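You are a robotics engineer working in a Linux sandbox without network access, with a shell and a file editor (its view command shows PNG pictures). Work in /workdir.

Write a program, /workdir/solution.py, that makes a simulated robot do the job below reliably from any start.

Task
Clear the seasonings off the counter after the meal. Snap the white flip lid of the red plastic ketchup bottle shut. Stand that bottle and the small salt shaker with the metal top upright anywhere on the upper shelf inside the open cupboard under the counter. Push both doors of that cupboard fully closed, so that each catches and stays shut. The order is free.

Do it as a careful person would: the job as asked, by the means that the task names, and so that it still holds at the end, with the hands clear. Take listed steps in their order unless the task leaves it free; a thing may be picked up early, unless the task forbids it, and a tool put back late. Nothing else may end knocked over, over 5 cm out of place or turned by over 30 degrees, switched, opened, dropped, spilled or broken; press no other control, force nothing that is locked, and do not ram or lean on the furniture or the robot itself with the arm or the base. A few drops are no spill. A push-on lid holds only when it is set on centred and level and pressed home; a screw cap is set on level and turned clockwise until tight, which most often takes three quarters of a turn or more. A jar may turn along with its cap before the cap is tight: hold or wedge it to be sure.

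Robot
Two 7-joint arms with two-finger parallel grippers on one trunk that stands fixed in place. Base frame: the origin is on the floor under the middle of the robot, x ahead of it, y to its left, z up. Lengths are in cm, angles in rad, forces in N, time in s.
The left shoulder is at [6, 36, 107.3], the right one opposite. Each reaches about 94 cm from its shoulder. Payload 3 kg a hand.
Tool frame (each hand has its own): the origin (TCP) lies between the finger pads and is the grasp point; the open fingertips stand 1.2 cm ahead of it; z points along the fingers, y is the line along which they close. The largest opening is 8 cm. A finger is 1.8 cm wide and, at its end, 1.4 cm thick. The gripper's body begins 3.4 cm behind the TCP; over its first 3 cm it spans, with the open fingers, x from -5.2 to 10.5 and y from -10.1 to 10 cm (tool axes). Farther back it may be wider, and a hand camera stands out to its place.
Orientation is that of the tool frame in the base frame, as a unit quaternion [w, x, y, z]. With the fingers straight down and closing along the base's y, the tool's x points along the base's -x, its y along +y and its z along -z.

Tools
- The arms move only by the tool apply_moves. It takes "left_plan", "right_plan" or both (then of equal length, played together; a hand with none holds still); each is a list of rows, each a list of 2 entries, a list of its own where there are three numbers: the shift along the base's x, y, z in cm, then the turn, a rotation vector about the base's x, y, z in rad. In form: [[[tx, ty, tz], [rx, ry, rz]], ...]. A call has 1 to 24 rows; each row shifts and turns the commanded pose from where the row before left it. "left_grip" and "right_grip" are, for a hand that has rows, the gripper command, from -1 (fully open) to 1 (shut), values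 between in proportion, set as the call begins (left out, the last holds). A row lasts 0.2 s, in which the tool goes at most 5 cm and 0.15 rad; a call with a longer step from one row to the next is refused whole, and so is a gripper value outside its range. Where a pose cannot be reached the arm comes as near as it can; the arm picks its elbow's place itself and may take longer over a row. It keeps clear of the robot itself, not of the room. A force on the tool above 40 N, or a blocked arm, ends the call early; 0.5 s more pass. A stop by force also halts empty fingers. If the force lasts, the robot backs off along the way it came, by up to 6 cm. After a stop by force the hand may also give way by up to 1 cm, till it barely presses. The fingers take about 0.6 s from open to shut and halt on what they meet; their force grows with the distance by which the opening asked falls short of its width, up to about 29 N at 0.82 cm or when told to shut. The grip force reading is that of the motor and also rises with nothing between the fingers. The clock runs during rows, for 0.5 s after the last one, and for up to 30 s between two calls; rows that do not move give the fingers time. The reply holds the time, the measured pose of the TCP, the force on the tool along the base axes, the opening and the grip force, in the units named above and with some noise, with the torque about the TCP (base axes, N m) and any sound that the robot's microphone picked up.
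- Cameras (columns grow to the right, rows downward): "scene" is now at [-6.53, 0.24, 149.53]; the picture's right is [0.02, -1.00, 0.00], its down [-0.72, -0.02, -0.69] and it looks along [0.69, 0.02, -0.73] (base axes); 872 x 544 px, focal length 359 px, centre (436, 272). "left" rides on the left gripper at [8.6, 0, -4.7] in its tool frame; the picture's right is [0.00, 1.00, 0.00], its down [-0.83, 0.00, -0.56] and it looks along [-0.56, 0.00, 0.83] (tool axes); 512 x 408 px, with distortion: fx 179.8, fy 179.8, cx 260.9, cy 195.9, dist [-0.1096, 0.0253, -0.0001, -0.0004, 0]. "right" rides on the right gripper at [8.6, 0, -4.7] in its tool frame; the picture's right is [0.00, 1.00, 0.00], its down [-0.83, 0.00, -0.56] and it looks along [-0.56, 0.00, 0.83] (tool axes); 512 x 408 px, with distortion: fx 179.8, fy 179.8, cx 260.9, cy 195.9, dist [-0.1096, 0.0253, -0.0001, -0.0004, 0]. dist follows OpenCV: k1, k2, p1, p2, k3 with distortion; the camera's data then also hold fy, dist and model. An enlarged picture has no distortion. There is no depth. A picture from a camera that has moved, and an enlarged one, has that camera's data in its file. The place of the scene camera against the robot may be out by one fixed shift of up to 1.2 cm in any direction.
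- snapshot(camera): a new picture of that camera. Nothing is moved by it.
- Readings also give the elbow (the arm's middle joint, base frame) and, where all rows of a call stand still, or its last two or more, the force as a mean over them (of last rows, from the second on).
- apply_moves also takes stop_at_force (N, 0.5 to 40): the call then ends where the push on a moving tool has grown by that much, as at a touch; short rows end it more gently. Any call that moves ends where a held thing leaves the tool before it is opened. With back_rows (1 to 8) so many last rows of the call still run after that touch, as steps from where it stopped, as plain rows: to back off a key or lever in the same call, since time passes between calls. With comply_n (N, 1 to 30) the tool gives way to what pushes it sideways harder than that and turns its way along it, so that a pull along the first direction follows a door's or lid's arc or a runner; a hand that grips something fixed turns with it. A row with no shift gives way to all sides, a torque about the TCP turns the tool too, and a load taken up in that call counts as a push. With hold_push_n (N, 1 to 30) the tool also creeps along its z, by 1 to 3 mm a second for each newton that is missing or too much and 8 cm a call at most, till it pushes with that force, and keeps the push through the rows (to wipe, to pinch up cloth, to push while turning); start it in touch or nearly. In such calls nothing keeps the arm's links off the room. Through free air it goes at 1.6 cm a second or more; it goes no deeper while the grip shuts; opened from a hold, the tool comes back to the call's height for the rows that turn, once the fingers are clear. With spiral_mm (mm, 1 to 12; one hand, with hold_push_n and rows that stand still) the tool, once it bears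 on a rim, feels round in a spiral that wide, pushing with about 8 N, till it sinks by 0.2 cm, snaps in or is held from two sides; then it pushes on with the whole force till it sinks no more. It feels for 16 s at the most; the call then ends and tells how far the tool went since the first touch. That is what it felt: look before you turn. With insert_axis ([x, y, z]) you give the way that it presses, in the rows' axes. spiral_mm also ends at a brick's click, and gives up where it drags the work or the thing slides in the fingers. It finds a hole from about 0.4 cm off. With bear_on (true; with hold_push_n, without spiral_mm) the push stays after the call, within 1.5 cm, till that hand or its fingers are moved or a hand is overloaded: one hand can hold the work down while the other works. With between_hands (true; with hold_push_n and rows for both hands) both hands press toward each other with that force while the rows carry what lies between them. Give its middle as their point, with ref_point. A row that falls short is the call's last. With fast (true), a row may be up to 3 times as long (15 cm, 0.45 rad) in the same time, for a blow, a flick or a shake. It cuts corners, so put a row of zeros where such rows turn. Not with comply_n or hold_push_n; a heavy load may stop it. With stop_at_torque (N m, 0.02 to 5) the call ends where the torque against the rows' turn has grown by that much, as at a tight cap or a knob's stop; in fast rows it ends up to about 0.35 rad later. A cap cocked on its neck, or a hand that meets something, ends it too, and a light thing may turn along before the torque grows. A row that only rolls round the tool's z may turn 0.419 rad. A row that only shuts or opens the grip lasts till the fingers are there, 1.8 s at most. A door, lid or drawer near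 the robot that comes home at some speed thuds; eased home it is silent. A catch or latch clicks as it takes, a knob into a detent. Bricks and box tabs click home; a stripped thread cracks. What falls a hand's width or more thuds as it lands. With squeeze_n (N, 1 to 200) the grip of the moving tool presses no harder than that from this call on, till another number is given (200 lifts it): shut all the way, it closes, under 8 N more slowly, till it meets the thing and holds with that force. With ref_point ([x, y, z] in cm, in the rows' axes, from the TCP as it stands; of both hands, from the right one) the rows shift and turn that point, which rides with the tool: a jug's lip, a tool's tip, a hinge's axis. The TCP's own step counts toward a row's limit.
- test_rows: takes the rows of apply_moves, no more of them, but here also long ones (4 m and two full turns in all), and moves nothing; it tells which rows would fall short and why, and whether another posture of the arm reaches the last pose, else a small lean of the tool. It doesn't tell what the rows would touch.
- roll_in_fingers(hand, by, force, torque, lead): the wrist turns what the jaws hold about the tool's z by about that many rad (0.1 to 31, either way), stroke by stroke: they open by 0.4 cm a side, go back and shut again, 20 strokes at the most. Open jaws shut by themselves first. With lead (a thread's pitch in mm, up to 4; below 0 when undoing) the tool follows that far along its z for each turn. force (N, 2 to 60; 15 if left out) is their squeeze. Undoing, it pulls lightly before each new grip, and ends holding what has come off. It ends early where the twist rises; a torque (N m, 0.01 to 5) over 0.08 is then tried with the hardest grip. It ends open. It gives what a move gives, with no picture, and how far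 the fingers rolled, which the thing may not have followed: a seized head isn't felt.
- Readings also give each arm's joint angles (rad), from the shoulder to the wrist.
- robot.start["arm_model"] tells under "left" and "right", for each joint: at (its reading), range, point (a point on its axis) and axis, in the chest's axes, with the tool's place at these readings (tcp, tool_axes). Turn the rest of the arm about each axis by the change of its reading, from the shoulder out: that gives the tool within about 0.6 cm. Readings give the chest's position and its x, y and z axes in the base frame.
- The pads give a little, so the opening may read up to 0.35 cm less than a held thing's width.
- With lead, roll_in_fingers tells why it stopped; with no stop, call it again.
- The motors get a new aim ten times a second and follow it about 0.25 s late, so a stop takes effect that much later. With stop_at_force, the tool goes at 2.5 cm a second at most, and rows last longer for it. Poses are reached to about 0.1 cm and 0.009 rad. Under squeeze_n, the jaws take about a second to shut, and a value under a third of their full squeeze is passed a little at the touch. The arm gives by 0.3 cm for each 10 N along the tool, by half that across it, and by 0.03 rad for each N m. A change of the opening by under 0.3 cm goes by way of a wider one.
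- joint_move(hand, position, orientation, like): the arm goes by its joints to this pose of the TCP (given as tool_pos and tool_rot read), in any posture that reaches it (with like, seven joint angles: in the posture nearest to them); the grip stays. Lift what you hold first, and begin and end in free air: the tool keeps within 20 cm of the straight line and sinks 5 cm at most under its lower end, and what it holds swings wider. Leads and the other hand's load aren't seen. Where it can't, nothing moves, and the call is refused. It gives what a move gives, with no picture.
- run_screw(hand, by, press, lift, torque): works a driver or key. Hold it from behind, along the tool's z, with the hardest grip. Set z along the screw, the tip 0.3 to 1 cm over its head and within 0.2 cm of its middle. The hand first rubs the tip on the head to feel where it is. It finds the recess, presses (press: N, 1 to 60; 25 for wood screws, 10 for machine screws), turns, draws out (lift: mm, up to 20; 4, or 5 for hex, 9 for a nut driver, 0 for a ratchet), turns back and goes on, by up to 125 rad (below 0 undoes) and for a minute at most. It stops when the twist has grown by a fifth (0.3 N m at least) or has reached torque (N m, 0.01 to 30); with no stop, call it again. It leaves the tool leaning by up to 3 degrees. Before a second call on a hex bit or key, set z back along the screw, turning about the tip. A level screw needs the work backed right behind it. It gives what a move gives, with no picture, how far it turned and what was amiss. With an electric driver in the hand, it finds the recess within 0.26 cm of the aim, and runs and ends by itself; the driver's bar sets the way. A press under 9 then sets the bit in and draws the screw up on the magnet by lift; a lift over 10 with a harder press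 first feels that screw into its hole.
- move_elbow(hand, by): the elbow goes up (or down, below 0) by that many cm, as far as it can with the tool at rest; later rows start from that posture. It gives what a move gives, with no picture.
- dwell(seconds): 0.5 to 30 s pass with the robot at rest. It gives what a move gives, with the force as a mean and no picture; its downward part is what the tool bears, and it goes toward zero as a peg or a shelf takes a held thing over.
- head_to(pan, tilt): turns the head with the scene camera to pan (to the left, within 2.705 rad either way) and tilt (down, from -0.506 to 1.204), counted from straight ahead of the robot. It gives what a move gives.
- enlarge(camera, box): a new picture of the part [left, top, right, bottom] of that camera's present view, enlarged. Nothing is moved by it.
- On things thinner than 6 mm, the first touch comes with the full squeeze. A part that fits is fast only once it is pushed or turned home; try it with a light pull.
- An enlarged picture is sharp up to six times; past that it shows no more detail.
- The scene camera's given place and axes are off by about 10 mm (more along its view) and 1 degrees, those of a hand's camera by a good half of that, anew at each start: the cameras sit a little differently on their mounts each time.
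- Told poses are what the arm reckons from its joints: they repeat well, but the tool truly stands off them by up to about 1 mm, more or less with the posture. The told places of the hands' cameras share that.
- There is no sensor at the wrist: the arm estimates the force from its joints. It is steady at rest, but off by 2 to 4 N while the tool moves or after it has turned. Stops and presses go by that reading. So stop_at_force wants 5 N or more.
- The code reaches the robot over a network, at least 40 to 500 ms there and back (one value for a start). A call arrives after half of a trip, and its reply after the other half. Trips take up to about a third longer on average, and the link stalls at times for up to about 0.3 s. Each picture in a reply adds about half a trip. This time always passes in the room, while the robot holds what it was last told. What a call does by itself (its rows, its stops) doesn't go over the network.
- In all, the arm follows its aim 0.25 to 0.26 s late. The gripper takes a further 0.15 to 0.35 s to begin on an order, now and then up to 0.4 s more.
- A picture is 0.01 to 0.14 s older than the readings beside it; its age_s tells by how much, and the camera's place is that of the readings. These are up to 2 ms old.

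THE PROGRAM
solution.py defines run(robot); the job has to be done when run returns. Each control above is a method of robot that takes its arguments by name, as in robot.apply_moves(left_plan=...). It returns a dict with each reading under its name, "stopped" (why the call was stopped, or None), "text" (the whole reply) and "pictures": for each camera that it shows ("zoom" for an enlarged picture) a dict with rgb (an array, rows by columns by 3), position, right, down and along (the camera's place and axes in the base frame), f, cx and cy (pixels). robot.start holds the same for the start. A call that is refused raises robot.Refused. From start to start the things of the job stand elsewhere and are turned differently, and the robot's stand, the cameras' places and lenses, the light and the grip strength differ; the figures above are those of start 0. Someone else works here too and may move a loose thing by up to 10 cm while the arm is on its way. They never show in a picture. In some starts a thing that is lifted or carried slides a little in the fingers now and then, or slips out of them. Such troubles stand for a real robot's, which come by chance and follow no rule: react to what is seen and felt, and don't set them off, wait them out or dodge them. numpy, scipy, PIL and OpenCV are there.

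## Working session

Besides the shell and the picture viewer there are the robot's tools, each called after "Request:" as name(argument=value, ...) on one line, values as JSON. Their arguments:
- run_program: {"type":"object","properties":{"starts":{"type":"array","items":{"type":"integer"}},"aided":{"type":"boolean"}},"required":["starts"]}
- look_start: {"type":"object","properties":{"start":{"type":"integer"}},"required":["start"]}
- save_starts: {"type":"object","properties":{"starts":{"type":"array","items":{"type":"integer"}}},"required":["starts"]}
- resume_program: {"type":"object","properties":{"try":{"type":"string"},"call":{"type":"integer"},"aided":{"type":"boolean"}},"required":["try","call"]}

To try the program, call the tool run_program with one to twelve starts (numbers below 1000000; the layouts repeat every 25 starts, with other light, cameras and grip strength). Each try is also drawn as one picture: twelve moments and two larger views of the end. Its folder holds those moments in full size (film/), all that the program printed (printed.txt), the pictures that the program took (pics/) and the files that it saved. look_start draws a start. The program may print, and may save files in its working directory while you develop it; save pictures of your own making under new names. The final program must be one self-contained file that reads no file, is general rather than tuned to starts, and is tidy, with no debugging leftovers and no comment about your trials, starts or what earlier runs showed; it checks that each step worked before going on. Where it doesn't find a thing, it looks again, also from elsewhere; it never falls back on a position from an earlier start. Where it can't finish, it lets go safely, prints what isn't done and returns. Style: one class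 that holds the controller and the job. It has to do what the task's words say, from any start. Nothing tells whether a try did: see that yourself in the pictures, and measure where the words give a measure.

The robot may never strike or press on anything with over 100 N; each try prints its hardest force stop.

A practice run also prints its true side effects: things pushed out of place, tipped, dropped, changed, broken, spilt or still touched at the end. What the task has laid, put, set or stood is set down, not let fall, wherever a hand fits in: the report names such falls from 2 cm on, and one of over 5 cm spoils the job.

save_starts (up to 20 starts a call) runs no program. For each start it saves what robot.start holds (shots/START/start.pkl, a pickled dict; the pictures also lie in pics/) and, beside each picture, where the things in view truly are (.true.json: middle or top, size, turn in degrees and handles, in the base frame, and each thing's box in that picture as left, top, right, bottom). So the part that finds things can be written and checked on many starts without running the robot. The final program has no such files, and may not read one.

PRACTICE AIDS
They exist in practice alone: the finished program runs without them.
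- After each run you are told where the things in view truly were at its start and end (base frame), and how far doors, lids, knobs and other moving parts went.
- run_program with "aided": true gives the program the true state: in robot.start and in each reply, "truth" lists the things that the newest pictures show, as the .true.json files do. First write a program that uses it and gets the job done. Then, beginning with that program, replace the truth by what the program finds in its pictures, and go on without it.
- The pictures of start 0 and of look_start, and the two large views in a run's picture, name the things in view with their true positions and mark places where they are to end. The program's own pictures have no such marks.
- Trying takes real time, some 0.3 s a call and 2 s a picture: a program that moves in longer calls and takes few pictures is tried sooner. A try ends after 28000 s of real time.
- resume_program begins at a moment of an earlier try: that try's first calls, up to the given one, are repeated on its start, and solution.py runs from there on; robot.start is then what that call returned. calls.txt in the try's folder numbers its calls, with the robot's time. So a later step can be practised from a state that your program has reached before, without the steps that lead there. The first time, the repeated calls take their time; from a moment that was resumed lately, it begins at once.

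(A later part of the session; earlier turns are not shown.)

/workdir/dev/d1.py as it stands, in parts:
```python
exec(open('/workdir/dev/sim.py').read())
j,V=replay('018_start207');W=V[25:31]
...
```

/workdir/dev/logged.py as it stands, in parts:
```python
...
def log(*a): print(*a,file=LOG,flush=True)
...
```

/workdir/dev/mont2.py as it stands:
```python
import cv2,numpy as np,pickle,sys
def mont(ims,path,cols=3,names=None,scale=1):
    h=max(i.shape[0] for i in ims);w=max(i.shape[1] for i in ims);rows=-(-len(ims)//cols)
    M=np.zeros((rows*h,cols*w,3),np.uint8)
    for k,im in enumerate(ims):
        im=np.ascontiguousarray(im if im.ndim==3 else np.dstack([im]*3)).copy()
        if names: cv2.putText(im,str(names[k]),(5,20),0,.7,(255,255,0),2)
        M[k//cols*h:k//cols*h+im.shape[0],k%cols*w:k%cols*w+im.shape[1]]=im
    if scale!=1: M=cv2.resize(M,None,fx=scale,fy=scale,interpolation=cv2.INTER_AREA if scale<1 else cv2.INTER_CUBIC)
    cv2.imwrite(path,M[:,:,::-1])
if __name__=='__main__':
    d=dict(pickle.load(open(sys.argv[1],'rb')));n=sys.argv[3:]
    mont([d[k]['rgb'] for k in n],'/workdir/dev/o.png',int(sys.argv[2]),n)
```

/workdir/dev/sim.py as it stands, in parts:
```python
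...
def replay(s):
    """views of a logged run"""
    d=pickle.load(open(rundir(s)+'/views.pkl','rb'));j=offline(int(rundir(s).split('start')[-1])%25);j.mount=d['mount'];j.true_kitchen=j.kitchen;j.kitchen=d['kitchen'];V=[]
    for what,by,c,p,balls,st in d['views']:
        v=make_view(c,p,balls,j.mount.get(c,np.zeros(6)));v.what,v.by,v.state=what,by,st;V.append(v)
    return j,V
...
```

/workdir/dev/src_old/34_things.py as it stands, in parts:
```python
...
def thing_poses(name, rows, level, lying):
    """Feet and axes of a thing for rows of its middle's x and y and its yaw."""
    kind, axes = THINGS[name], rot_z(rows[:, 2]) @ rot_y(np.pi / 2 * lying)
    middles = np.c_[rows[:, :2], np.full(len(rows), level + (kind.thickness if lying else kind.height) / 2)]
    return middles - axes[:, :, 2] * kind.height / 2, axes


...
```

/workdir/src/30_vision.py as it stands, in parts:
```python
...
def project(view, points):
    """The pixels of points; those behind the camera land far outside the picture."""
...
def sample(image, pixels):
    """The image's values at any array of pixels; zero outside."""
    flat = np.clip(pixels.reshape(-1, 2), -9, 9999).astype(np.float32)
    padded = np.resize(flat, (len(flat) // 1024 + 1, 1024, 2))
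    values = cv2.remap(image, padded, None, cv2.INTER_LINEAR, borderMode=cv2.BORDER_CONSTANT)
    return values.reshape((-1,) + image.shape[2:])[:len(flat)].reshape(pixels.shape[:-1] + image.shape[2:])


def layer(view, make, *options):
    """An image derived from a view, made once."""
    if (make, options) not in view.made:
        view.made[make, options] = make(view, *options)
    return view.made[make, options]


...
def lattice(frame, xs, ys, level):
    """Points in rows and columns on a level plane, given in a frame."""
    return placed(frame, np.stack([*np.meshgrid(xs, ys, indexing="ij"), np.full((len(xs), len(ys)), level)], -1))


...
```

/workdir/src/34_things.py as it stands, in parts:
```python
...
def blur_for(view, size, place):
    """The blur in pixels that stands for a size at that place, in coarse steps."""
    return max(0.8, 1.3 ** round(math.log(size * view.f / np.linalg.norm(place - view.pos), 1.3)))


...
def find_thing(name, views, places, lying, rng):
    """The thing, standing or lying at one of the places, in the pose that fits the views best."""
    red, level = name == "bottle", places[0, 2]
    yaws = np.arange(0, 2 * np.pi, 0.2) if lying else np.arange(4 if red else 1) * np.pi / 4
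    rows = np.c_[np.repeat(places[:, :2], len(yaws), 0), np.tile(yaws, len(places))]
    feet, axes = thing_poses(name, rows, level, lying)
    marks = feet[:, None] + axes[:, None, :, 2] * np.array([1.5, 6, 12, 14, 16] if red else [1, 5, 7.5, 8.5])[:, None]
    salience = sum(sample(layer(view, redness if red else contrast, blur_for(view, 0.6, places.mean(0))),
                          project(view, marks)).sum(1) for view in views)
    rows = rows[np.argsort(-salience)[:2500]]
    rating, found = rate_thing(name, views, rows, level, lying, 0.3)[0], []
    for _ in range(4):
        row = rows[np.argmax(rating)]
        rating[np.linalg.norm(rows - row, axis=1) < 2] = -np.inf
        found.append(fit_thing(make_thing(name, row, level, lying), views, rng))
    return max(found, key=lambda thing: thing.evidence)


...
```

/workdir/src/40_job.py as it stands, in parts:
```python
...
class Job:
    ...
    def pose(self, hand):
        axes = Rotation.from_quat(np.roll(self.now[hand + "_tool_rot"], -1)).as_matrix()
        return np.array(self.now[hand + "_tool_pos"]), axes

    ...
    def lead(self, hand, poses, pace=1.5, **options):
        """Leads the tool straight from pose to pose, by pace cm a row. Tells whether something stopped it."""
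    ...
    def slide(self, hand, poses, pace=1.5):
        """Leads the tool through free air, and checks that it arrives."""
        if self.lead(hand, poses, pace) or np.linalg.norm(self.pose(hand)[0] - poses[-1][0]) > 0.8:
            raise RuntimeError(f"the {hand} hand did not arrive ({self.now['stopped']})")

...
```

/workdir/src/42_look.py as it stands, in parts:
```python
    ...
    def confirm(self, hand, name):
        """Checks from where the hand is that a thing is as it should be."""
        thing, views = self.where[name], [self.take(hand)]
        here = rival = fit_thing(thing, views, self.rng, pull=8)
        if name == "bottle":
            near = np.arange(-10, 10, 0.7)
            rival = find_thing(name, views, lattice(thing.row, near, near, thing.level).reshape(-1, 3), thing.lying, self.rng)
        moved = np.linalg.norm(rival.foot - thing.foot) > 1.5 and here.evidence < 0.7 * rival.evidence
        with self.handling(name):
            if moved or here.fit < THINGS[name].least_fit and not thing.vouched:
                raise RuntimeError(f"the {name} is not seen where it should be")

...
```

```bash
cd /workdir && cat src/44_work.py
```

```text
    # ---------------------------------------------------------- the lid
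    def lid_path(self, axes):
        """The TCP's way down behind the lid, round with it and onto the cap."""
        bottle = self.where["bottle"]
        behind = on_lid(bottle, LID_OPEN, axes, off=1.0)
        arc = [on_lid(bottle, angle, axes) for angle in np.linspace(LID_OPEN, 0.35, 7)]
        return np.stack([behind + 4 * UP, behind, *arc, on_lid(bottle, 0, axes, reach=2.3)], 1)

    def lid_ways(self):
        bottle = self.where["bottle"]
        scene = self.blocks(without=["bottle"]), SHUT_HAND
        shut, opened = (thing_blocks(make_thing("bottle", bottle.row, bottle.level, lid_open=state))
                        for state in (False, True))

        def make_plan(azimuth, pitch, flip):
            axes = tool_axes(azimuth, pitch, np.pi * (flip > 0.5))
            pos = self.lid_path(axes)[:, [0, 1, 4, 9]]
            near = np.min([tool_clearance(pos[:, step], axes, own, HAND_BALLS)
                           for step, own in ((1, opened), (2, shut), (3, shut))], 0)
            hooked = np.maximum(axes[:, :, 2] @ heading(bottle.yaw), 0)
            bonus = np.where(near > 0.5, np.minimum(near - 1.5, 0) - 2 * hooked - np.abs(pitch - 0.9) / 2, -FAR)
            return SimpleNamespace(pos=pos, axes=axes[:, None], scenes=[scene] * 4, key=0, bonus=bonus)

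        return self.best_ways(make_plan, [-np.pi, 0.4, 0], [np.pi, 1.4, 1])

    def shut_lid(self):
        """Folds the lid down with the shut fingers and presses it till it clicks."""
        hand, ways = self.lid_ways()
        if not hand or ways.merit[0] < 0.5:
            self.bring_nearer("bottle", HANDS)
            return
        axes = self.begin(hand, ways, shut=True).axes[0]
        self.confirm(hand, "bottle")
        path = [(pos, axes) for pos in self.lid_path(axes[None])[0]]
        with self.handling("bottle"):
            self.slide(hand, path[:2])
            self.slide(hand, path[2:-1], 0.4)
            self.clicked = False
            self.lead(hand, [(path[-1][0] + 0.6 * UP, axes), (path[-1][0] - 1.0 * UP, axes)], 0.2, stop_at_force=15)
            self.snapped = self.clicked
            self.slide(hand, [(self.pose(hand)[0] + 5 * UP, axes)])
            if not self.snapped:
                raise RuntimeError("the lid did not click")
        self.where["bottle"].lid_open = False
        self.confirm(hand, "bottle")

    # ---------------------------------------------------------- the doors
    def door_ways(self, name, goal):
        """Ways to swing a door to the goal angle with the shut fingers."""
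        side, start, inner = DOORS[name], self.door[name], goal > self.door[name]
        angles = np.r_[start, start, np.linspace(start, goal, int(abs(goal - start) / 0.16) + 2), goal, goal]
        off, back = np.zeros((2, len(angles)))
        off[[0, 1, -2, -1]], back[[0, -1]] = 1.5 if inner else 2.5, 5
        blocks, scenes = self.blocks(without=[name]), []
        for angle, stand_off in zip(angles, off):
            leaf, handle = door_blocks(self.kitchen, side, angle)
            leaf[7] = -1.2
            scenes.append((blocks + [leaf, handle], SHUT_HAND if stand_off else HAND_BALLS))

        def make_plan(radius, height, slant, pitch, roll, follows):
            height, pos, axes = np.minimum(height, DOOR_TOP - 1.8), [], []
            for step, angle in enumerate(angles):
                facing = self.kitchen[2] - side * (follows * angle + (1 - follows) * (start + goal) / 2)
                axes.append(tool_axes(facing + np.pi * inner + slant, pitch, roll))
                pos.append(on_door(self.kitchen, side, angle, radius, height, axes[-1], inner, off[step])
                           - back[step] * axes[-1][:, :, 2])
            bonus = np.minimum(radius - 30, 0) / 12 - np.maximum(radius - 40, 0) / 5 - np.abs(slant) * np.cos(pitch) / 2
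            return SimpleNamespace(pos=np.stack(pos, 1), axes=np.stack(axes, 1), scenes=scenes, key=len(pos) // 2,
                                   bonus=bonus)

        slant = 1.9 if inner else 1.2
        hand, ways = self.best_ways(make_plan, [32 if inner else 14, 44, -slant, -0.2, -np.pi, 0],
                                    [43, 94, slant, 1.7 if goal else 1.1, np.pi, 1])
        return hand, ways, angles

    def swing_door(self, name, goal):
        """Swings a door to the goal angle; at 0 it is pressed home."""
        hand, ways, angles = self.door_ways(name, goal)
        if not hand:
            raise RuntimeError(f"no hand can swing the {name}")
        way = self.begin(hand, ways, shut=True)
        path = list(zip(way.pos, way.axes))
        inward = heading(self.kitchen[2])
        home = [] if goal else [(way.pos[-3] + 2.0 * inward, way.axes[-3])]
        self.clicked = self.doors_seen = False
        stopped = self.lead(hand, path[1:-2] + home, 0.5, stop_at_force=14)
        here, axes = self.pose(hand)
        fine = np.linspace(2, len(path) - 3, 100)
        apart = np.linalg.norm(np.stack([np.interp(fine, range(len(path)), p) for p in way.pos.T], 1) - here, axis=1)
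        self.door[name] = float(np.interp(fine[np.argmin(apart)], range(len(path)), angles))
        if abs(self.door[name] - goal) > 0.07:
            off = way.pos[1] - way.pos[2]
            self.lead(hand, [(here + off, axes), (here + off - 5 * axes[:, 2], axes)])
            raise RuntimeError(f"the {name} is blocked at {math.degrees(self.door[name]):.0f} degrees")
        self.door[name] = goal
        self.lead(hand, path[-2:])
        if goal == 0 and not (stopped and self.clicked):
            raise RuntimeError(f"the {name} did not click into its catch")
        self.doors_seen = True

    def shut_door(self, name):
        while self.door[name] > 0.5:
            self.swing_door(name, max(self.door[name] - 0.62, 0.35))
        self.swing_door(name, 0.0)

    def widest(self, name):
        """How far a door can open before it nears the robot's body."""
        side = DOORS[name]
        for angle in np.arange(self.door[name], np.pi / 2, 0.02):
            edge = placed(door_frame(self.kitchen, side, angle),
                          [[0, -side * DOOR_WIDTH, 72], [-4.6, -side * 43, 72], [0, -side * 38, 72]])
            if distance_to(OWN_BLOCKS, edge[None], np.zeros(3))[0] < 3:
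                return angle
        return max(np.pi / 2, self.door[name])

    # ---------------------------------------------------------- carrying
    def grasps(self, hand, name, without=()):
        """Ways to reach for a thing, take it and lift it."""
        kind, thing = THINGS[name], self.where[name]
        first, last = (int(grip_style(pitch, 0)) for pitch in kind.pitches)
        azimuth, style = grid(bearing(thing.foot - SHOULDER[hand]) + np.arange(-1.9, 1.91, 0.12),
                              np.arange(first, last + 2))
        axes = style_axes(azimuth, style)
        at = np.tile(thing.foot + kind.grip_at * UP, (len(axes), 1))
        own = thing_blocks(thing)
        near = tool_clearance(at, axes, own, OPEN_HAND)
        bonus = np.where(near > 0, np.minimum(near - 0.8, 0), -FAR)
        if thing.lid_open:
            bonus = np.where(np.cos(azimuth - thing.yaw) > 0.8, bonus, -FAR)
        pos = np.stack([at - 8 * axes[:, :, 2], at - 4 * axes[:, :, 2], at, at + LIFT * UP], 1)
        scene = self.blocks(without=[name, *without]), OPEN_HAND
        ways = strokes(hand, SimpleNamespace(pos=pos, axes=axes[:, None], scenes=[scene] * 4, key=2, bonus=bonus),
                       TIGHT, keep=2500)
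        ways.style = style[ways.index]
        return ways

    def free_space(self, feet, name):
        """How far places on a surface are from the cupboard's sides and from all on it but this thing."""
        blocks = [*self.clutter.values(), *(block(self.kitchen, *spans) for spans in FURNITURE[3:5])]
        blocks += [b for other, thing in self.where.items() if other != name for b in thing_blocks(thing)]
        return distance_to(blocks, (feet[:, None] + 2.5 * UP).astype(np.float32), [0.0])

    def settings(self, hand, name, level, grasp_merit, door=None, liking=None):
        """Ways to bring a thing to a free place on the shelf or the counter, set it down and leave it."""
        kind = THINGS[name]
        scene = self.blocks(without=[name], door=door), OPEN_HAND
        edge = SURFACES[level][0] + kind.radius
        heights, radii = np.array(kind.balls).T

        def make_plan(x, y, azimuth, pitch, flip):
            feet, style = placed(self.kitchen, np.stack([x, y, np.full(len(x), level)], 1)), grip_style(pitch, flip)
            axes, at = style_axes(self.kitchen[2] + azimuth, style), feet + kind.grip_at * UP
            back = -10 * heading(self.kitchen[2] + azimuth) * (level == SHELF)
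            pos = np.stack([at + 3.5 * UP + back, at + LIFT * UP, at, at - 4 * axes[:, :, 2], at - 8 * axes[:, :, 2]], 1)
            space = self.free_space(feet, name) - kind.radius
            entering = distance_to(scene[0], (feet + back)[:, None] + np.outer(heights + 3.5, UP), radii)
            bonus = (np.minimum(space - 3.5, 0) / 1.5 + np.minimum(x - edge - 2, 0) + np.minimum(entering - 3, 0)
                     + np.minimum([grasp_merit.get(s, -FAR) for s in style], ROOMY) - ROOMY)
            bonus = np.where((space > 1.2) & (entering > TIGHT), bonus + (liking(feet) if liking else 0), -FAR)
            return SimpleNamespace(pos=pos, axes=axes[:, None], scenes=[scene] * 5, key=1, bonus=bonus)

        pitches = np.array([min(grasp_merit) // 2 - 0.5, max(grasp_merit) // 2 + 0.5]) * PITCH_STEP
        low, high = [edge + 0.8, -36, -1.3, pitches[0], 0], [edge + (8 if level == SHELF else 20), 36, 1.3, pitches[1], 1]
        ways = search(hand, make_plan, low, high, self.rng, 5000)
        ways.style, ways.foot = grip_style(*ways.choice.T[3:]), ways.pos[:, 2] - kind.grip_at * UP
        return ways

    def transfer(self, name, level, without=(), door=None, liking=None):
        """The better hand's grasps and settings for moving a thing to that level; None if no hand can."""
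        best = None
        for hand in HANDS:
            grasps = self.grasps(hand, name, without)
            merits = {style: grasps.merit[grasps.style == style].max() for style in set(grasps.style)}
            settings = self.settings(hand, name, level, merits, door, liking) if merits else grasps
            if len(settings.q):
                merit = settings.merit[0] - 0.3 * (hand in self.parked)
                if not best or merit > best.merit:
                    best = SimpleNamespace(name=name, level=level, liking=liking, hand=hand, grasps=grasps,
                                           settings=settings, merit=merit)
        return best

    def leaving_room(self, name, later):
        """A liking for places on the shelf that leave the later transfer its best ways."""
        ways, radius = picked(later.settings, slice(300)), THINGS[name].radius
        ys, loss = np.arange(-36, 37, 2.0), []
        for y in ys:
            foot = placed(self.kitchen, [SHELF_EDGE + radius + 2.5, y, SHELF])
            blocks = thing_blocks(make_thing(name, [*foot[:2], self.kitchen[2]], SHELF))
            room = np.min([tool_clearance(ways.pos[:, step], ways.axes[:, step], blocks, OPEN_HAND)
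                           for step in range(4)], 0)
            room = np.minimum(room, np.linalg.norm(ways.foot - foot, axis=1) - radius - THINGS[later.name].radius)
            loss.append(max((ways.merit + np.minimum(room - ways.room, 0)).max() - ways.merit[0], -4))
        return lambda feet: np.interp(within(self.kitchen, feet)[:, 1], ys, loss)

    def take_hold(self, hand, name):
        self.grip(hand, shut=True)
        if not THINGS[name].gaps[0] < self.gap(hand) < THINGS[name].gaps[1]:
            raise RuntimeError(f"the fingers did not take the {name} (opening {self.gap(hand):.1f} cm)")

    def check_hold(self, hand):
        if self.gap(hand) < HOLDING:
            raise RuntimeError(f"the {self.load[hand].name} slipped out of the fingers")

    def lower(self, hand, depth):
        """Lowers what a hand holds, and tells whether it came to rest on something."""
        pos, axes = self.pose(hand)
        return self.lead(hand, [(pos - depth * UP, axes)], 0.25, stop_at_force=6)

    def choose_grasp(self, plan):
        """The best of a transfer's grasps from which a route leads on to one of its settings."""
        grasps, settings = plan.grasps, picked(plan.settings, slice(200))
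        apart = np.linalg.norm(grasps.q[:, None, -1] - settings.q[:, 0], axis=2)
        best = np.array([grasps.merit[grasps.style == style].max() for style in settings.style])
        worth = np.where(grasps.style[:, None] == settings.style,
                         settings.merit + grasps.merit[:, None] - best - 0.3 * apart, -np.inf)
        blocks = self.blocks(plan.hand, without=[plan.name])
        for _ in range(8):
            i, j = np.unravel_index(np.argmax(worth), worth.shape)
            axes = grasps.axes[i, 0]
            if np.isfinite(worth[i, j]) and find_route(plan.hand, grasps.q[i, -1], settings.q[j, 0], blocks,
                                                       loaded_hand(plan.name, axes), self.rng, axes[2], effort=300):
                return picked(grasps, [i])
            worth -= 1.5 * np.outer(np.linalg.norm(grasps.q[:, -1] - grasps.q[i, -1], axis=1) < 1,
                                    np.linalg.norm(settings.q[:, 0] - settings.q[j, 0], axis=1) < 1)
        raise RuntimeError(f"no route for carrying the {plan.name}")

    def pick_up(self, hand, name, grasp):
        grasp = self.begin(hand, grasp, shut=False)
        self.confirm(hand, name)
        axes, at = grasp.axes[0], self.where[name].foot + THINGS[name].grip_at * UP
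        with self.handling(name):
            self.slide(hand, [(at - 5 * axes[:, 2], axes), (at, axes)])
            self.take_hold(hand, name)
        self.load[hand] = SimpleNamespace(name=name, style=int(grasp.style), up=axes[2], thing=self.where.pop(name),
                                          balls=loaded_hand(name, axes), azimuth=bearing(axes[:, 2]))
        self.slide(hand, [(at + LIFT * UP, axes)], 1.0)
        self.check_hold(hand)

    def glide(self, hand, settings, level):
        """Carries the load straight and low, where a slip does least harm: to a setting or off the counter's edge."""
        (pos, axes), load, part = self.pose(hand), self.load[hand], np.linspace(0, 1, 12)
        if level == COUNTER:
            shift, turned = settings.pos[:, 1] - pos, wrap(bearing(settings.axes[:, 0, :, 2]) - bearing(axes[:, 2]))
        else:
            course, turned = grid(np.linspace(-1.2, 1.2, 13), np.linspace(-1, 1, 9))
            length = (within(self.kitchen, pos)[0] - COUNTER_EDGE + THINGS[load.name].radius) / np.cos(course)
            shift = -heading(self.kitchen[2] + course) * length[:, None]
        plan = SimpleNamespace(pos=pos + shift[:, None] * part[:, None], axes=rot_z(np.outer(turned, part)) @ axes,
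                               scenes=[(self.blocks(hand), load.balls)] * len(part), key=0, bonus=np.zeros(len(shift)))
        ways = strokes(hand, plan, 1.5, start=self.joints(hand))
        if len(ways.q):
            apart = np.linalg.norm(ways.q[:, None, -1] - settings.q[:, 0], axis=2)
            way = picked(ways, np.argmax(ways.merit + (settings.merit - apart).max(1)))
            self.slide(hand, [(way.pos[-1], way.axes[-1])], 2.0)
            self.check_hold(hand)

    def set_down(self, hand, settings, level):
        load = self.load[hand]
        way = picked(settings, self.go_to_any(hand, settings.q[:, 0], settings.merit))
        axes = way.axes[0]
        self.slide(hand, [(way.pos[1], axes)])
        self.check_hold(hand)
        touched = self.lower(hand, LIFT + 1.2)
        self.check_hold(hand)
        here = self.pose(hand)[0]
        if not touched:
            self.slide(hand, [(way.pos[1], axes)])
            raise RuntimeError(f"the {load.name} did not meet anything to stand on")
        self.grip(hand, shut=False)
        self.load[hand], yaw = None, load.thing.yaw + bearing(axes[:, 2]) - load.azimuth
        self.where[load.name] = make_thing(load.name, [*here[:2], yaw], level, lid_open=load.thing.lid_open)
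        with self.handling(load.name):
            self.slide(hand, [(here - 8 * axes[:, 2], axes)])
        self.confirm(hand, load.name)

    def carry(self, plan):
        self.park(OTHER[plan.hand])
        grasp = self.choose_grasp(plan)
        again = self.settings(plan.hand, plan.name, plan.level, {grasp.style[0]: ROOMY}, liking=plan.liking)
        settings = joined([picked(plan.settings, plan.settings.style == grasp.style[0]), again])
        self.pick_up(plan.hand, plan.name, grasp)
        self.glide(plan.hand, settings, plan.level)
        self.set_down(plan.hand, settings, plan.level)

    def bring_nearer(self, name, hands):
        """Moves a thing on the counter to where these hands reach it with ease."""
        def liking(feet):
            reach = np.min([np.linalg.norm((feet - SHOULDER[hand])[:, :2], axis=1) for hand in hands], 0)
            return -np.abs(reach - 62) / 8

        plan = self.transfer(name, COUNTER, liking=liking)
        if not plan:
            raise RuntimeError(f"no hand can move the {name}")
        self.carry(plan)

    def shelf_merit(self, hand, name, door=None):
        """How well a hand could set a thing on the shelf if it held it the best way."""
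        first, last = (int(grip_style(pitch, 0)) for pitch in THINGS[name].pitches)
        ways = self.settings(hand, name, SHELF, dict.fromkeys(range(first, last + 2), ROOMY), door)
        return ways.merit[0] if len(ways.q) else -FAR

    def make_way(self, names):
        """Opens a door that is ajar farther, if that makes the shelf much easier to reach."""
        def ease(door):
            plans = [self.transfer(name, SHELF, without=names, door=door) for name in names]
            return sum(min(plan.merit, 2.8) if plan else -1 for plan in plans)

        name = min(DOORS, key=self.door.get)
        now, widest = ease({}), self.widest(name)
        if now < 2.5 * len(names):
            angles = [a for a in {min(0.8, widest), min(0.95, widest)} if a > self.door[name] + 0.15]
            gains = {angle: ease({name: angle}) - now - 0.2 * angle for angle in angles}
            if gains and max(gains.values()) > 0.8:
                self.swing_door(name, max(gains, key=gains.get))

    def stow(self, names):
        """Takes one of these things from the counter to the shelf, or nearer to a hand that can."""
        self.make_way(names)
        plans = {name: self.transfer(name, SHELF) for name in names}
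        name = max(names, key=lambda n: min(plans[n].merit, 2.5) + 0.3 * (n == "shaker") if plans[n] else -FAR)
        others = [other for other in names if other != name]
        later = self.transfer(others[0], SHELF, without=[name]) if others else None
        liking = self.leaving_room(name, later) if later else None
        plan = self.transfer(name, SHELF, liking=liking)
        if not plans[name] or plans[name].merit < 0.8:
            merits = {hand: self.shelf_merit(hand, name) for hand in HANDS}
            hand = max(merits, key=merits.get)
            far = np.linalg.norm((self.where[name].foot - SHOULDER[hand])[:2]) > 78
            if far and merits[hand] > (plan.merit + 0.7 if plan else -FAR):
                self.bring_nearer(name, [hand])
                return
        if not plan:
            raise RuntimeError(f"no hand can take the {name} to the shelf")
        self.carry(plan)
```

```bash
cd /workdir && cat src/48_run.py; cat dev/logged.py dev/sum.py dev/sim.py dev/probe.py
```

```text
    # ---------------------------------------------------------- putting things right
    def retreat(self, hand):
        """Takes an empty hand back from a lost thing, and straight out of the room in which that may be."""
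        (pos, axes), start = self.pose(hand), self.joints(hand)
        if clearance(hand, start, self.blocks(hand), OPEN_HAND)[0] > 0:
            return
        self.grip(hand, shut=False)
        back = pos + 6 * unit(0.3 * UP - axes[:, 2])
        way, length = unit(self.rng.normal(size=(3000, 3)) + UP - axes[:, 2]), self.rng.uniform(1, 45, 3000)
        steps = back + (way * length[:, None])[:, None] * np.linspace(0, 1, 9)[:, None]
        known = self.blocks(hand, without=self.lost), OPEN_HAND
        plan = SimpleNamespace(pos=steps, axes=axes, key=0, bonus=way @ (UP - axes[:, 2]) - length / 15,
                               scenes=[([], OPEN_HAND)] + [known] * 7 + [(self.blocks(hand), OPEN_HAND)])
        ways = strokes(hand, plan, 0.5, start=start)
        self.slide(hand, [(back, axes)] + [(end, axes) for end in ways.pos[:1, -1]], 2.0)

    def note_slips(self):
        """A thing that has left the fingers is to be looked for on the surface under them, if there is one."""
        for hand, load in self.load.items():
            if load and self.gap(hand) < HOLDING:
                self.load[hand], pos = None, self.pose(hand)[0]
                level = COUNTER if pos[2] > COUNTER else SHELF
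                if within(self.kitchen, pos)[0] > SURFACES[level][0] - 4:
                    self.lost[load.name] = make_thing(load.name, [*pos[:2], 0], level)

    def put_down(self, hand):
        """Sets what a hand still holds on the shelf, or else on the counter."""
        load = self.load[hand]
        for level in self.rng.permutation([SHELF, COUNTER]):
            settings = self.settings(hand, load.name, level, {load.style: ROOMY})
            if len(settings.q):
                self.set_down(hand, settings, level)
                return
        raise RuntimeError(f"no place for the {load.name}")

    def raising_ways(self, thing):
        """Ways to take a lying thing by its top, swing it round, tip it up on its foot and leave it."""
        kind, blocks = THINGS[thing.name], self.blocks(without=[thing.name])
        part = np.array([0, 0, 0, 0.25, 0.5, 0.75, 1, 1, 1, 1, 1, 1, 1, 1])
        tilt = np.pi / 2 * np.array([1, 1, 1, 1, 1, 1, 1, 0.8, 0.6, 0.4, 0.2, 0, 0, 0])
        lift, back = np.r_[0, 0, np.full(10, 1.2), 0, 0], np.r_[8, np.zeros(12), 8]
        heights, radii = np.array(kind.balls).T

        def make_plan(pitch, flip, turned, x, y):
            frames = rot_z(thing.yaw + np.outer(turned, part)) @ rot_y(tilt)
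            feet = thing.foot + np.c_[x, y, 0 * x][:, None] * part[:, None]
            feet[..., 2] = thing.level + lift + kind.thickness / 2 * np.sin(tilt)
            axes = frames @ tool_axes(0, pitch, np.pi * (flip > 0.5))[:, None]
            pos = feet + frames[..., 2] * kind.grip_at - back[:, None] * axes[..., 2]
            swept = np.min([self.free_space(feet[:, step] + frames[:, step, :, 2] * height, thing.name) - radius
                            for step in range(3, 8) for height, radius in zip(heights, radii)], 0)
            space = np.minimum(self.free_space(feet[:, -1], thing.name),
                               within(self.kitchen, feet[:, -1])[:, 0] - SURFACES[thing.level][0]) - kind.radius
            bonus = np.minimum(swept - 1, 0) + np.minimum(space - 3, 0) - np.abs(turned) / 3 - np.hypot(x, y) / 10
            scenes = [(blocks, OPEN_HAND if step in (0, 12, 13) else HAND_BALLS) for step in range(len(part))]
            return SimpleNamespace(pos=pos, axes=axes, scenes=scenes, key=11, bonus=np.where(space > 0.8, bonus, -FAR))

        return self.best_ways(make_plan, [kind.pitches[0], 0, -np.pi, -12, -12], [0.8, 1, np.pi, 12, 12])

    def stand_up(self, name):
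        thing = self.where[name]
        hand, ways = self.raising_ways(thing)
        if not hand:
            raise RuntimeError(f"no hand can stand the {name} up")
        way = self.begin(hand, ways, shut=False)
        path = list(zip(way.pos, way.axes))
        self.confirm(hand, name)
        self.lost[name] = self.where.pop(name)
        self.slide(hand, path[1:2], 1.0)
        self.take_hold(hand, name)
        try:
            self.slide(hand, path[2:-2], 1.0)
        finally:
            self.lost[name] = make_thing(name, [*self.pose(hand)[0][:2], 0], thing.level)
            if self.gap(hand) > HOLDING:
                self.lower(hand, 3)
            self.grip(hand, shut=False)

    # ---------------------------------------------------------- the order of the work
    def open_steps(self):
        """What remains to be done, the most urgent first: each step's name, tries, method and arguments."""
        if not self.surveyed:
            return [("look over the kitchen", 3, self.survey)]
        steps = [(f"put the {load.name} down", 6, self.put_down, hand) for hand, load in self.load.items() if load]
        if steps:
            return steps
        steps += [(f"find the {name} again", 8, self.find_again, name) for name in self.lost]
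        steps += [(f"stand the {name} up", 5, self.stand_up, name) for name, thing in self.where.items() if thing.lying]
        if not self.doors_seen:
            steps.append(("check the doors", 6, self.check_doors))
        standing = {name: thing for name, thing in self.where.items() if not thing.lying}
        if "bottle" in standing and not self.snapped:
            steps.append(("snap the lid shut", 5, self.shut_lid))
        out = [name for name in THINGS if name in standing and standing[name].level == COUNTER]
        steps += [(f"put the {' and the '.join(names)} on the shelf", 6, self.stow, names)
                  for names in ([out, out[:1], out[1:]] if len(out) > 1 else [out]) if names]
        return steps + [(f"shut the {name}", 3, self.shut_door, name)
                        for name in sorted(DOORS, key=self.door.get, reverse=True) if self.door[name]]

    def attempt(self, what, method, *arguments):
        try:
            method(*arguments)
        except (RuntimeError, ValueError, self.robot.Refused) as trouble:
            print(f"Trouble while trying to {what}: {trouble}")
            self.note_slips()

    def run(self):
        tried = Counter()
        while steps := [step for step in self.open_steps() if tried[step[0]] < step[1]]:
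            what, _, *call = steps[0]
            tried[what] += 1
            self.attempt(what, *call)
        if self.kitchen is not None:
            for hand in HANDS:
                self.attempt(f"clear the {hand} hand", self.park, hand)
        undone = [step[0] for step in self.open_steps()]
        undone += [f"find the {name}" for name in THINGS if name not in {**self.where, **self.lost}]
        print("Not done: " + "; ".join(undone) if undone else "The job is done.")


def run(robot):
    Job(robot).run()
"""unaided job with a log (the log alone reads the truth when the run is aided)"""
import glob,pickle,time,sys
exec(''.join(open(f).read() for f in sorted(glob.glob('/workdir/src/*.py'))))
np.set_printoptions(precision=2,suppress=True,linewidth=200)
NAMES={'bottle':'tomato ketchup bottle','shaker':'salt shaker'}
LOG=open('log.txt','w')
def log(*a): print(*a,file=LOG,flush=True)
_fit=fit_thing
def fit_thing(thing,views,rng,pull=0.0):
    f=_fit(thing,views,rng,pull)
    if pull: log(f'   CHECK {thing.name} ly{int(thing.lying)} z{thing.level:.0f} fit {f.fit:.2f} ev {f.evidence:.0f} d {f.row-thing.row}')
    return f
_find=find_thing
def find_thing(name,views,places,lying,rng):
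    f=_find(name,views,places,lying,rng);log(f'   FIND {name} ly{int(lying)} n{len(views)} fit {f.fit:.2f} ev {f.evidence:.0f} at {f.row}');return f
class Logged(Job):
    out=[];what=''
    def tell(s):
        T={t['name']:t for t in s.now.get('truth') or []}
        return ' '.join(f"{n[0]}{T[v]['centre']} tilt {T[v]['tilt']}" for n,v in NAMES.items() if v in T)+' '+str([T[k]['now'] for k in T if 'now' in T[k] and ('door' in k or 'lid' in k)]) if T else ''
    def command(s,control,**a):
        r=Job.command(s,control,**a);h=a.get('hand') or ('left' if 'left_plan' in a else 'right')
        log(f"{s.now['clock']:6.1f} {control[:5]} {h[0]} p{s.now[h+'_tool_pos']} gap {s.now[h+'_finger_gap']} F{s.now[h+'_force']} {s.now.get('heard','')} {(r or '')[:70]} | {s.tell()}")
        return r
    def view_of(s,camera,picture):
        v=Job.view_of(s,camera,picture);s.out.append((s.what,sys._getframe(2).f_code.co_name,camera,dict(picture),v.balls,{k:v for k,v in s.now.items() if k not in ('pictures','text')}));log('   PIC',len(s.out)-1,camera,s.out[-1][1]);return v
    def seek(s,last,views=()):
        Job.seek(s,last,views);t=s.where[last.name];log('   FOUND',t.name,t.row[:2],'yaw %.0f'%np.degrees(wrap(t.yaw-np.pi/2*(not t.lying))),t.level,'lying',t.lying,'lid',t.lid_open,'vouched',t.vouched)
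    def check_doors(s):
        Job.check_doors(s);log('   DOORS',np.degrees(list(s.door.values())))
    def attempt(s,what,method,*a):
        s.what=what;log('==',what,'%.0f'%time.process_time())
        def logged(*a):
            try: method(*a)
            except Exception as e:
                log('TROUBLE',repr(e))
                if not isinstance(e,RuntimeError):
                    import traceback;log(traceback.format_exc())
                raise
        Job.attempt(s,what,logged,*a)
        if what.startswith('look') and s.kitchen is not None: log('   KITCHEN',s.kitchen,np.degrees(list(s.door.values())),s.mount)
    def run(s):
        try: Job.run(s)
        finally: pickle.dump(dict(views=s.out,mount=s.mount,kitchen=s.kitchen),open('views.pkl','wb'));log('CPU %.0f'%time.process_time())
def run(robot): Logged(robot).run()
import sys,glob,re
for d in sorted(glob.glob(f'/workdir/runs/{sys.argv[1]}_start*')):
    L=open(d+'/log.txt').read().split('\n');out=[]
    for l in L:
        if l.startswith('=='): out.append('|'+''.join(w[0] for w in l.split()[1:-1]))
        elif 'CHECK' in l: w=l.split();out.append(w[1][0]+('L' if w[2]=='ly1' else '')+w[5][1:].replace('.',''))
        elif 'FOUND' in l: out.append('F')
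        elif 'TROUBLE' in l: out.append('!!'+l[22:90])
        elif 'DOORS' in l or l.startswith('CPU'): out.append(l.strip())
        elif 'thud' in l: out.append('THUD')
    print(d.split('start')[-1],' '.join(out))
"""offline harness"""
import sys,glob,pickle,time,re
sys.path.insert(0,'/workdir/dev')
exec(''.join(open(f).read() for f in sorted(glob.glob('/workdir/src/*.py'))))
from truth import kframe,things
from mont2 import mont
np.set_printoptions(precision=2,suppress=True,linewidth=200)
def true_world(j,T):
    o,th=kframe(T);j.kitchen=np.array([o[0],o[1],th]);j.door={'left door':np.radians(T['left cupboard door']['now']),'right door':np.radians(T['right cupboard door']['now'])}
    B=T['tomato ketchup bottle'];S=T['salt shaker']
    j.where={'bottle':make_thing('bottle',[*B['centre'][:2],np.radians(B['yaw']+90)],COUNTER,lid_open=True),'shaker':make_thing('shaker',[*S['centre'][:2],0],COUNTER)}
    things_=[(17,-36.8,3.8,61.4),(16.5,5.7,7,58.8),(17.6,28.5,10,56)]
    j.clutter=dict(enumerate([block(j.kitchen,(x-r*.6,x+r*.6),(y-r*.6,y+r*.6),(52,t-r*.4),r*.4) for x,y,r,t in things_]+[block(j.kitchen,*b) for b in (((2,23),(36,66),(91,92.5)),((24,48),(35,80),(91,95)),((24,60),(-23,-15),(91,94)),((25,52),(-120,-24),(91,95)))]))
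def offline(i):
    s=pickle.load(open(f'/workdir/shots/{i}/start.pkl','rb'));j=Job(SimpleNamespace(start=s));true_world(j,things(i));return j
def rundir(s): return sorted(glob.glob(f'/workdir/runs/{s}' if '_' in str(s) else f'/workdir/runs/*_start{s}'))[-1]
def replay(s):
    """views of a logged run"""
    d=pickle.load(open(rundir(s)+'/views.pkl','rb'));j=offline(int(rundir(s).split('start')[-1])%25);j.mount=d['mount'];j.true_kitchen=j.kitchen;j.kitchen=d['kitchen'];V=[]
    for what,by,c,p,balls,st in d['views']:
        v=make_view(c,p,balls,j.mount.get(c,np.zeros(6)));v.what,v.by,v.state=what,by,st;V.append(v)
    return j,V
def draw(v,thing,k=1,colour=(0,255,0),im=None):
    im=cv2.resize(v.rgb,None,fx=k,fy=k,interpolation=cv2.INTER_CUBIC) if im is None else im
    for sh in SHAPES[thing.name]:
        P,T,O,S=outline(v,sh,thing.foot[None],thing.axes[None])
        for u in (project(v,P[S])+.5)*k-.5: cv2.circle(im,tuple(np.round(np.clip(u,-99,9999)*8).astype(int)),10,colour,-1,cv2.LINE_AA,3)
    return im
exec(open('/workdir/dev/logged.py').read())
def run(robot):
    j=Logged(robot);h='left';ims=[]
    def tell(tag):
        r=robot.snapshot(camera=h);ims.append(r['pictures'][h]['rgb']);T={t['name']:t for t in r['truth']}
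        for c in ('scene','right'):
            T={**{t['name']:t for t in robot.snapshot(camera=c)['truth']},**T}
        t=T.get(NAMES['bottle'],{});print(tag,j.pose(h)[0],j.gap(h),j.now[h+'_force'],j.now[h+'_moment'],{k:t.get(k) for k in ('centre','tilt','yaw')})
    print(j.pose(h)[1]);tell('held')
    for k in range(3):
        p,a=j.pose(h);j.lead(h,[(p-1.0*UP,a)],.25,stop_at_force=8);tell('down '+str(j.now['stopped'])[:20])
    j.grip(h,False);tell('open')
    cv2.imwrite('m.png',np.hstack([ims[0],ims[-2],ims[-1]])[...,::-1])
```

```bash
cd /workdir && cp -r src dev/src_v2 && python3 - <<'E'
import re
def sub(f,a,b):
    s=open(f).read();assert s.count(a)==1,(f,a,s.count(a));open(f,'w').write(s.replace(a,b))
# lid
sub('src/44_work.py','(path[-1][0] - 1.0 * UP, axes)]','(path[-1][0] - 1.4 * UP, axes)]')
sub('src/44_work.py','            self.slide(hand, [(self.pose(hand)[0] + 5 * UP, axes)])\n','            self.lead(hand, [(path[-1][0] + 5 * UP, axes)])\n')
sub('src/44_work.py','''        self.where["bottle"].lid_open = False
        self.confirm(hand, "bottle")
''','''        self.where["bottle"].lid_open = False
''')
# rival
sub('src/42_look.py','here.evidence < 0.7 * rival.evidence','here.evidence < 0.7 * rival.evidence - 6')
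E
cat >> dev/logged.py <<'E'
import resource
_run=run
def run(robot):
    try: _run(robot)
    finally: log('RSS',resource.getrusage(resource.RUSAGE_SELF).ru_maxrss//1024,resource.getrlimit(resource.RLIMIT_AS))
E
free -m; cat /sys/fs/cgroup/memory.max 2>/dev/null; cat /sys/fs/cgroup/memory.events 2>/dev/null; cat /sys/fs/cgroup/memory.peak 2>/dev/null; ls runs/017_start200; tail -5 runs/017_start200/log.txt; cat runs/017_start200/printed.txt; tail -3 runs/017_start200/calls.txt
```

```text
               total        used        free      shared  buff/cache   available
Mem:            3984         362        3500          13         342        3622
Swap:              0           0           0ls: cannot access 'runs/017_start200': No such file or directory
tail: cannot open 'runs/017_start200/log.txt' for reading: No such file or directory
cat: runs/017_start200/printed.txt: No such file or directory
tail: cannot open 'runs/017_start200/calls.txt' for reading: No such file or directory
```

```bash
cd /workdir && ls -d runs/*start200; d=$(ls -d runs/*start200); ls $d; tail -8 $d/log.txt; cat $d/printed.txt; tail -3 $d/calls.txt; dmesg 2>/dev/null | tail -5
```

```text
runs/018_start200
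calls.txt
film
film.png
log.txt
pics
printed.txt
solution.py
  29.5 joint l p[78.39, 39.52, 128.35] gap 7.99 F[-4.3, 0.5, 3.3]   | 
  31.0 joint l p[81.5, 32.62, 132.39] gap 7.99 F[-5.9, -0.9, 1.7]   | 
   PIC 7 left look_at
  33.5 joint l p[76.26, 34.58, 134.98] gap 7.99 F[-4.6, -0.4, 2.3]   | 
  35.4 joint l p[71.32, 34.51, 134.5] gap 7.99 F[-3.1, -0.9, 3.3]   | 
  37.3 joint l p[67.52, 33.8, 130.0] gap 7.99 F[-0.9, 0.3, 1.6]   | 
   PIC 8 left look_at
   FIND bottle ly0 n6 fit 0.28 ev 142 at [80.72  6.27 -0.62]
23 35.4 s joint_move
24 37.3 s joint_move
25 37.4 s snapshot
```

```bash
cd /workdir && export OMP_NUM_THREADS=1 OPENBLAS_NUM_THREADS=1 && cat > dev/m1.py <<'E'
exec(open('/workdir/dev/sim.py').read())
import resource,tracemalloc
def rss(): return resource.getrusage(resource.RUSAGE_SELF).ru_maxrss//1024
print(rss())
j,V=replay('018_start201');print(rss(),len(V))
views=V[3:9]
edge,width=SURFACES[COUNTER][:2]
places=lattice(j.kitchen,np.arange(edge,50,.7),np.arange(-width,width,.7),COUNTER).reshape(-1,3)
tracemalloc.start()
for ly in (0,1):
    t=time.time();f=find_thing('bottle',views,places,ly,j.rng);print(ly,f.fit,rss(),tracemalloc.get_traced_memory(),time.time()-t)
E
python3 dev/m1.py
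```

```text
98
145 22
0 0.2663651449222986 309 (132140495, 164416571) 4.582290410995483
1 0.1384033418073961 675 (132976825, 490750945) 6.00640082359314
```

```bash
cd /workdir && python3 - <<'E'
def sub(f,a,b):
    s=open(f).read();assert s.count(a)==1,(f,a,s.count(a));open(f,'w').write(s.replace(a,b))
sub('src/34_things.py','''    rows = np.c_[np.repeat(places[:, :2], len(yaws), 0), np.tile(yaws, len(places))]
    feet, axes = thing_poses(name, rows, level, lying)
    marks = feet[:, None] + axes[:, None, :, 2] * np.array([1.5, 6, 12, 14, 16] if red else [1, 5, 7.5, 8.5])[:, None]
    salience = sum(sample(layer(view, redness if red else contrast, blur_for(view, 0.6, places.mean(0))),
                          project(view, marks)).sum(1) for view in views)
    rows = rows[np.argsort(-salience)[:2500]]
''','''    heights = np.array([1.5, 6, 12, 14, 16] if red else [1, 5, 7.5, 8.5])
    images = [layer(view, redness if red else contrast, blur_for(view, 0.6, places.mean(0))) for view in views]

    def salience(rows):
        feet, axes = thing_poses(name, rows, level, lying)
        marks = feet[:, None] + axes[:, None, :, 2] * heights[:, None]
        return sum(sample(image, project(view, marks)).sum(1) for image, view in zip(images, views))

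    rows = np.c_[np.tile(places[:, :2], (len(yaws), 1)), np.repeat(yaws, len(places))]
    rows = rows[np.argsort(-np.concatenate([salience(part) for part in np.split(rows, len(yaws))]))[:2500]]
''')
E
export OMP_NUM_THREADS=1 OPENBLAS_NUM_THREADS=1; python3 dev/m1.py
```

```text
98
146 22
0 0.2663651449222986 286 (132140442, 146934598) 4.5806896686553955
1 0.1384033418073961 340 (132976824, 204351496) 5.301006555557251
```

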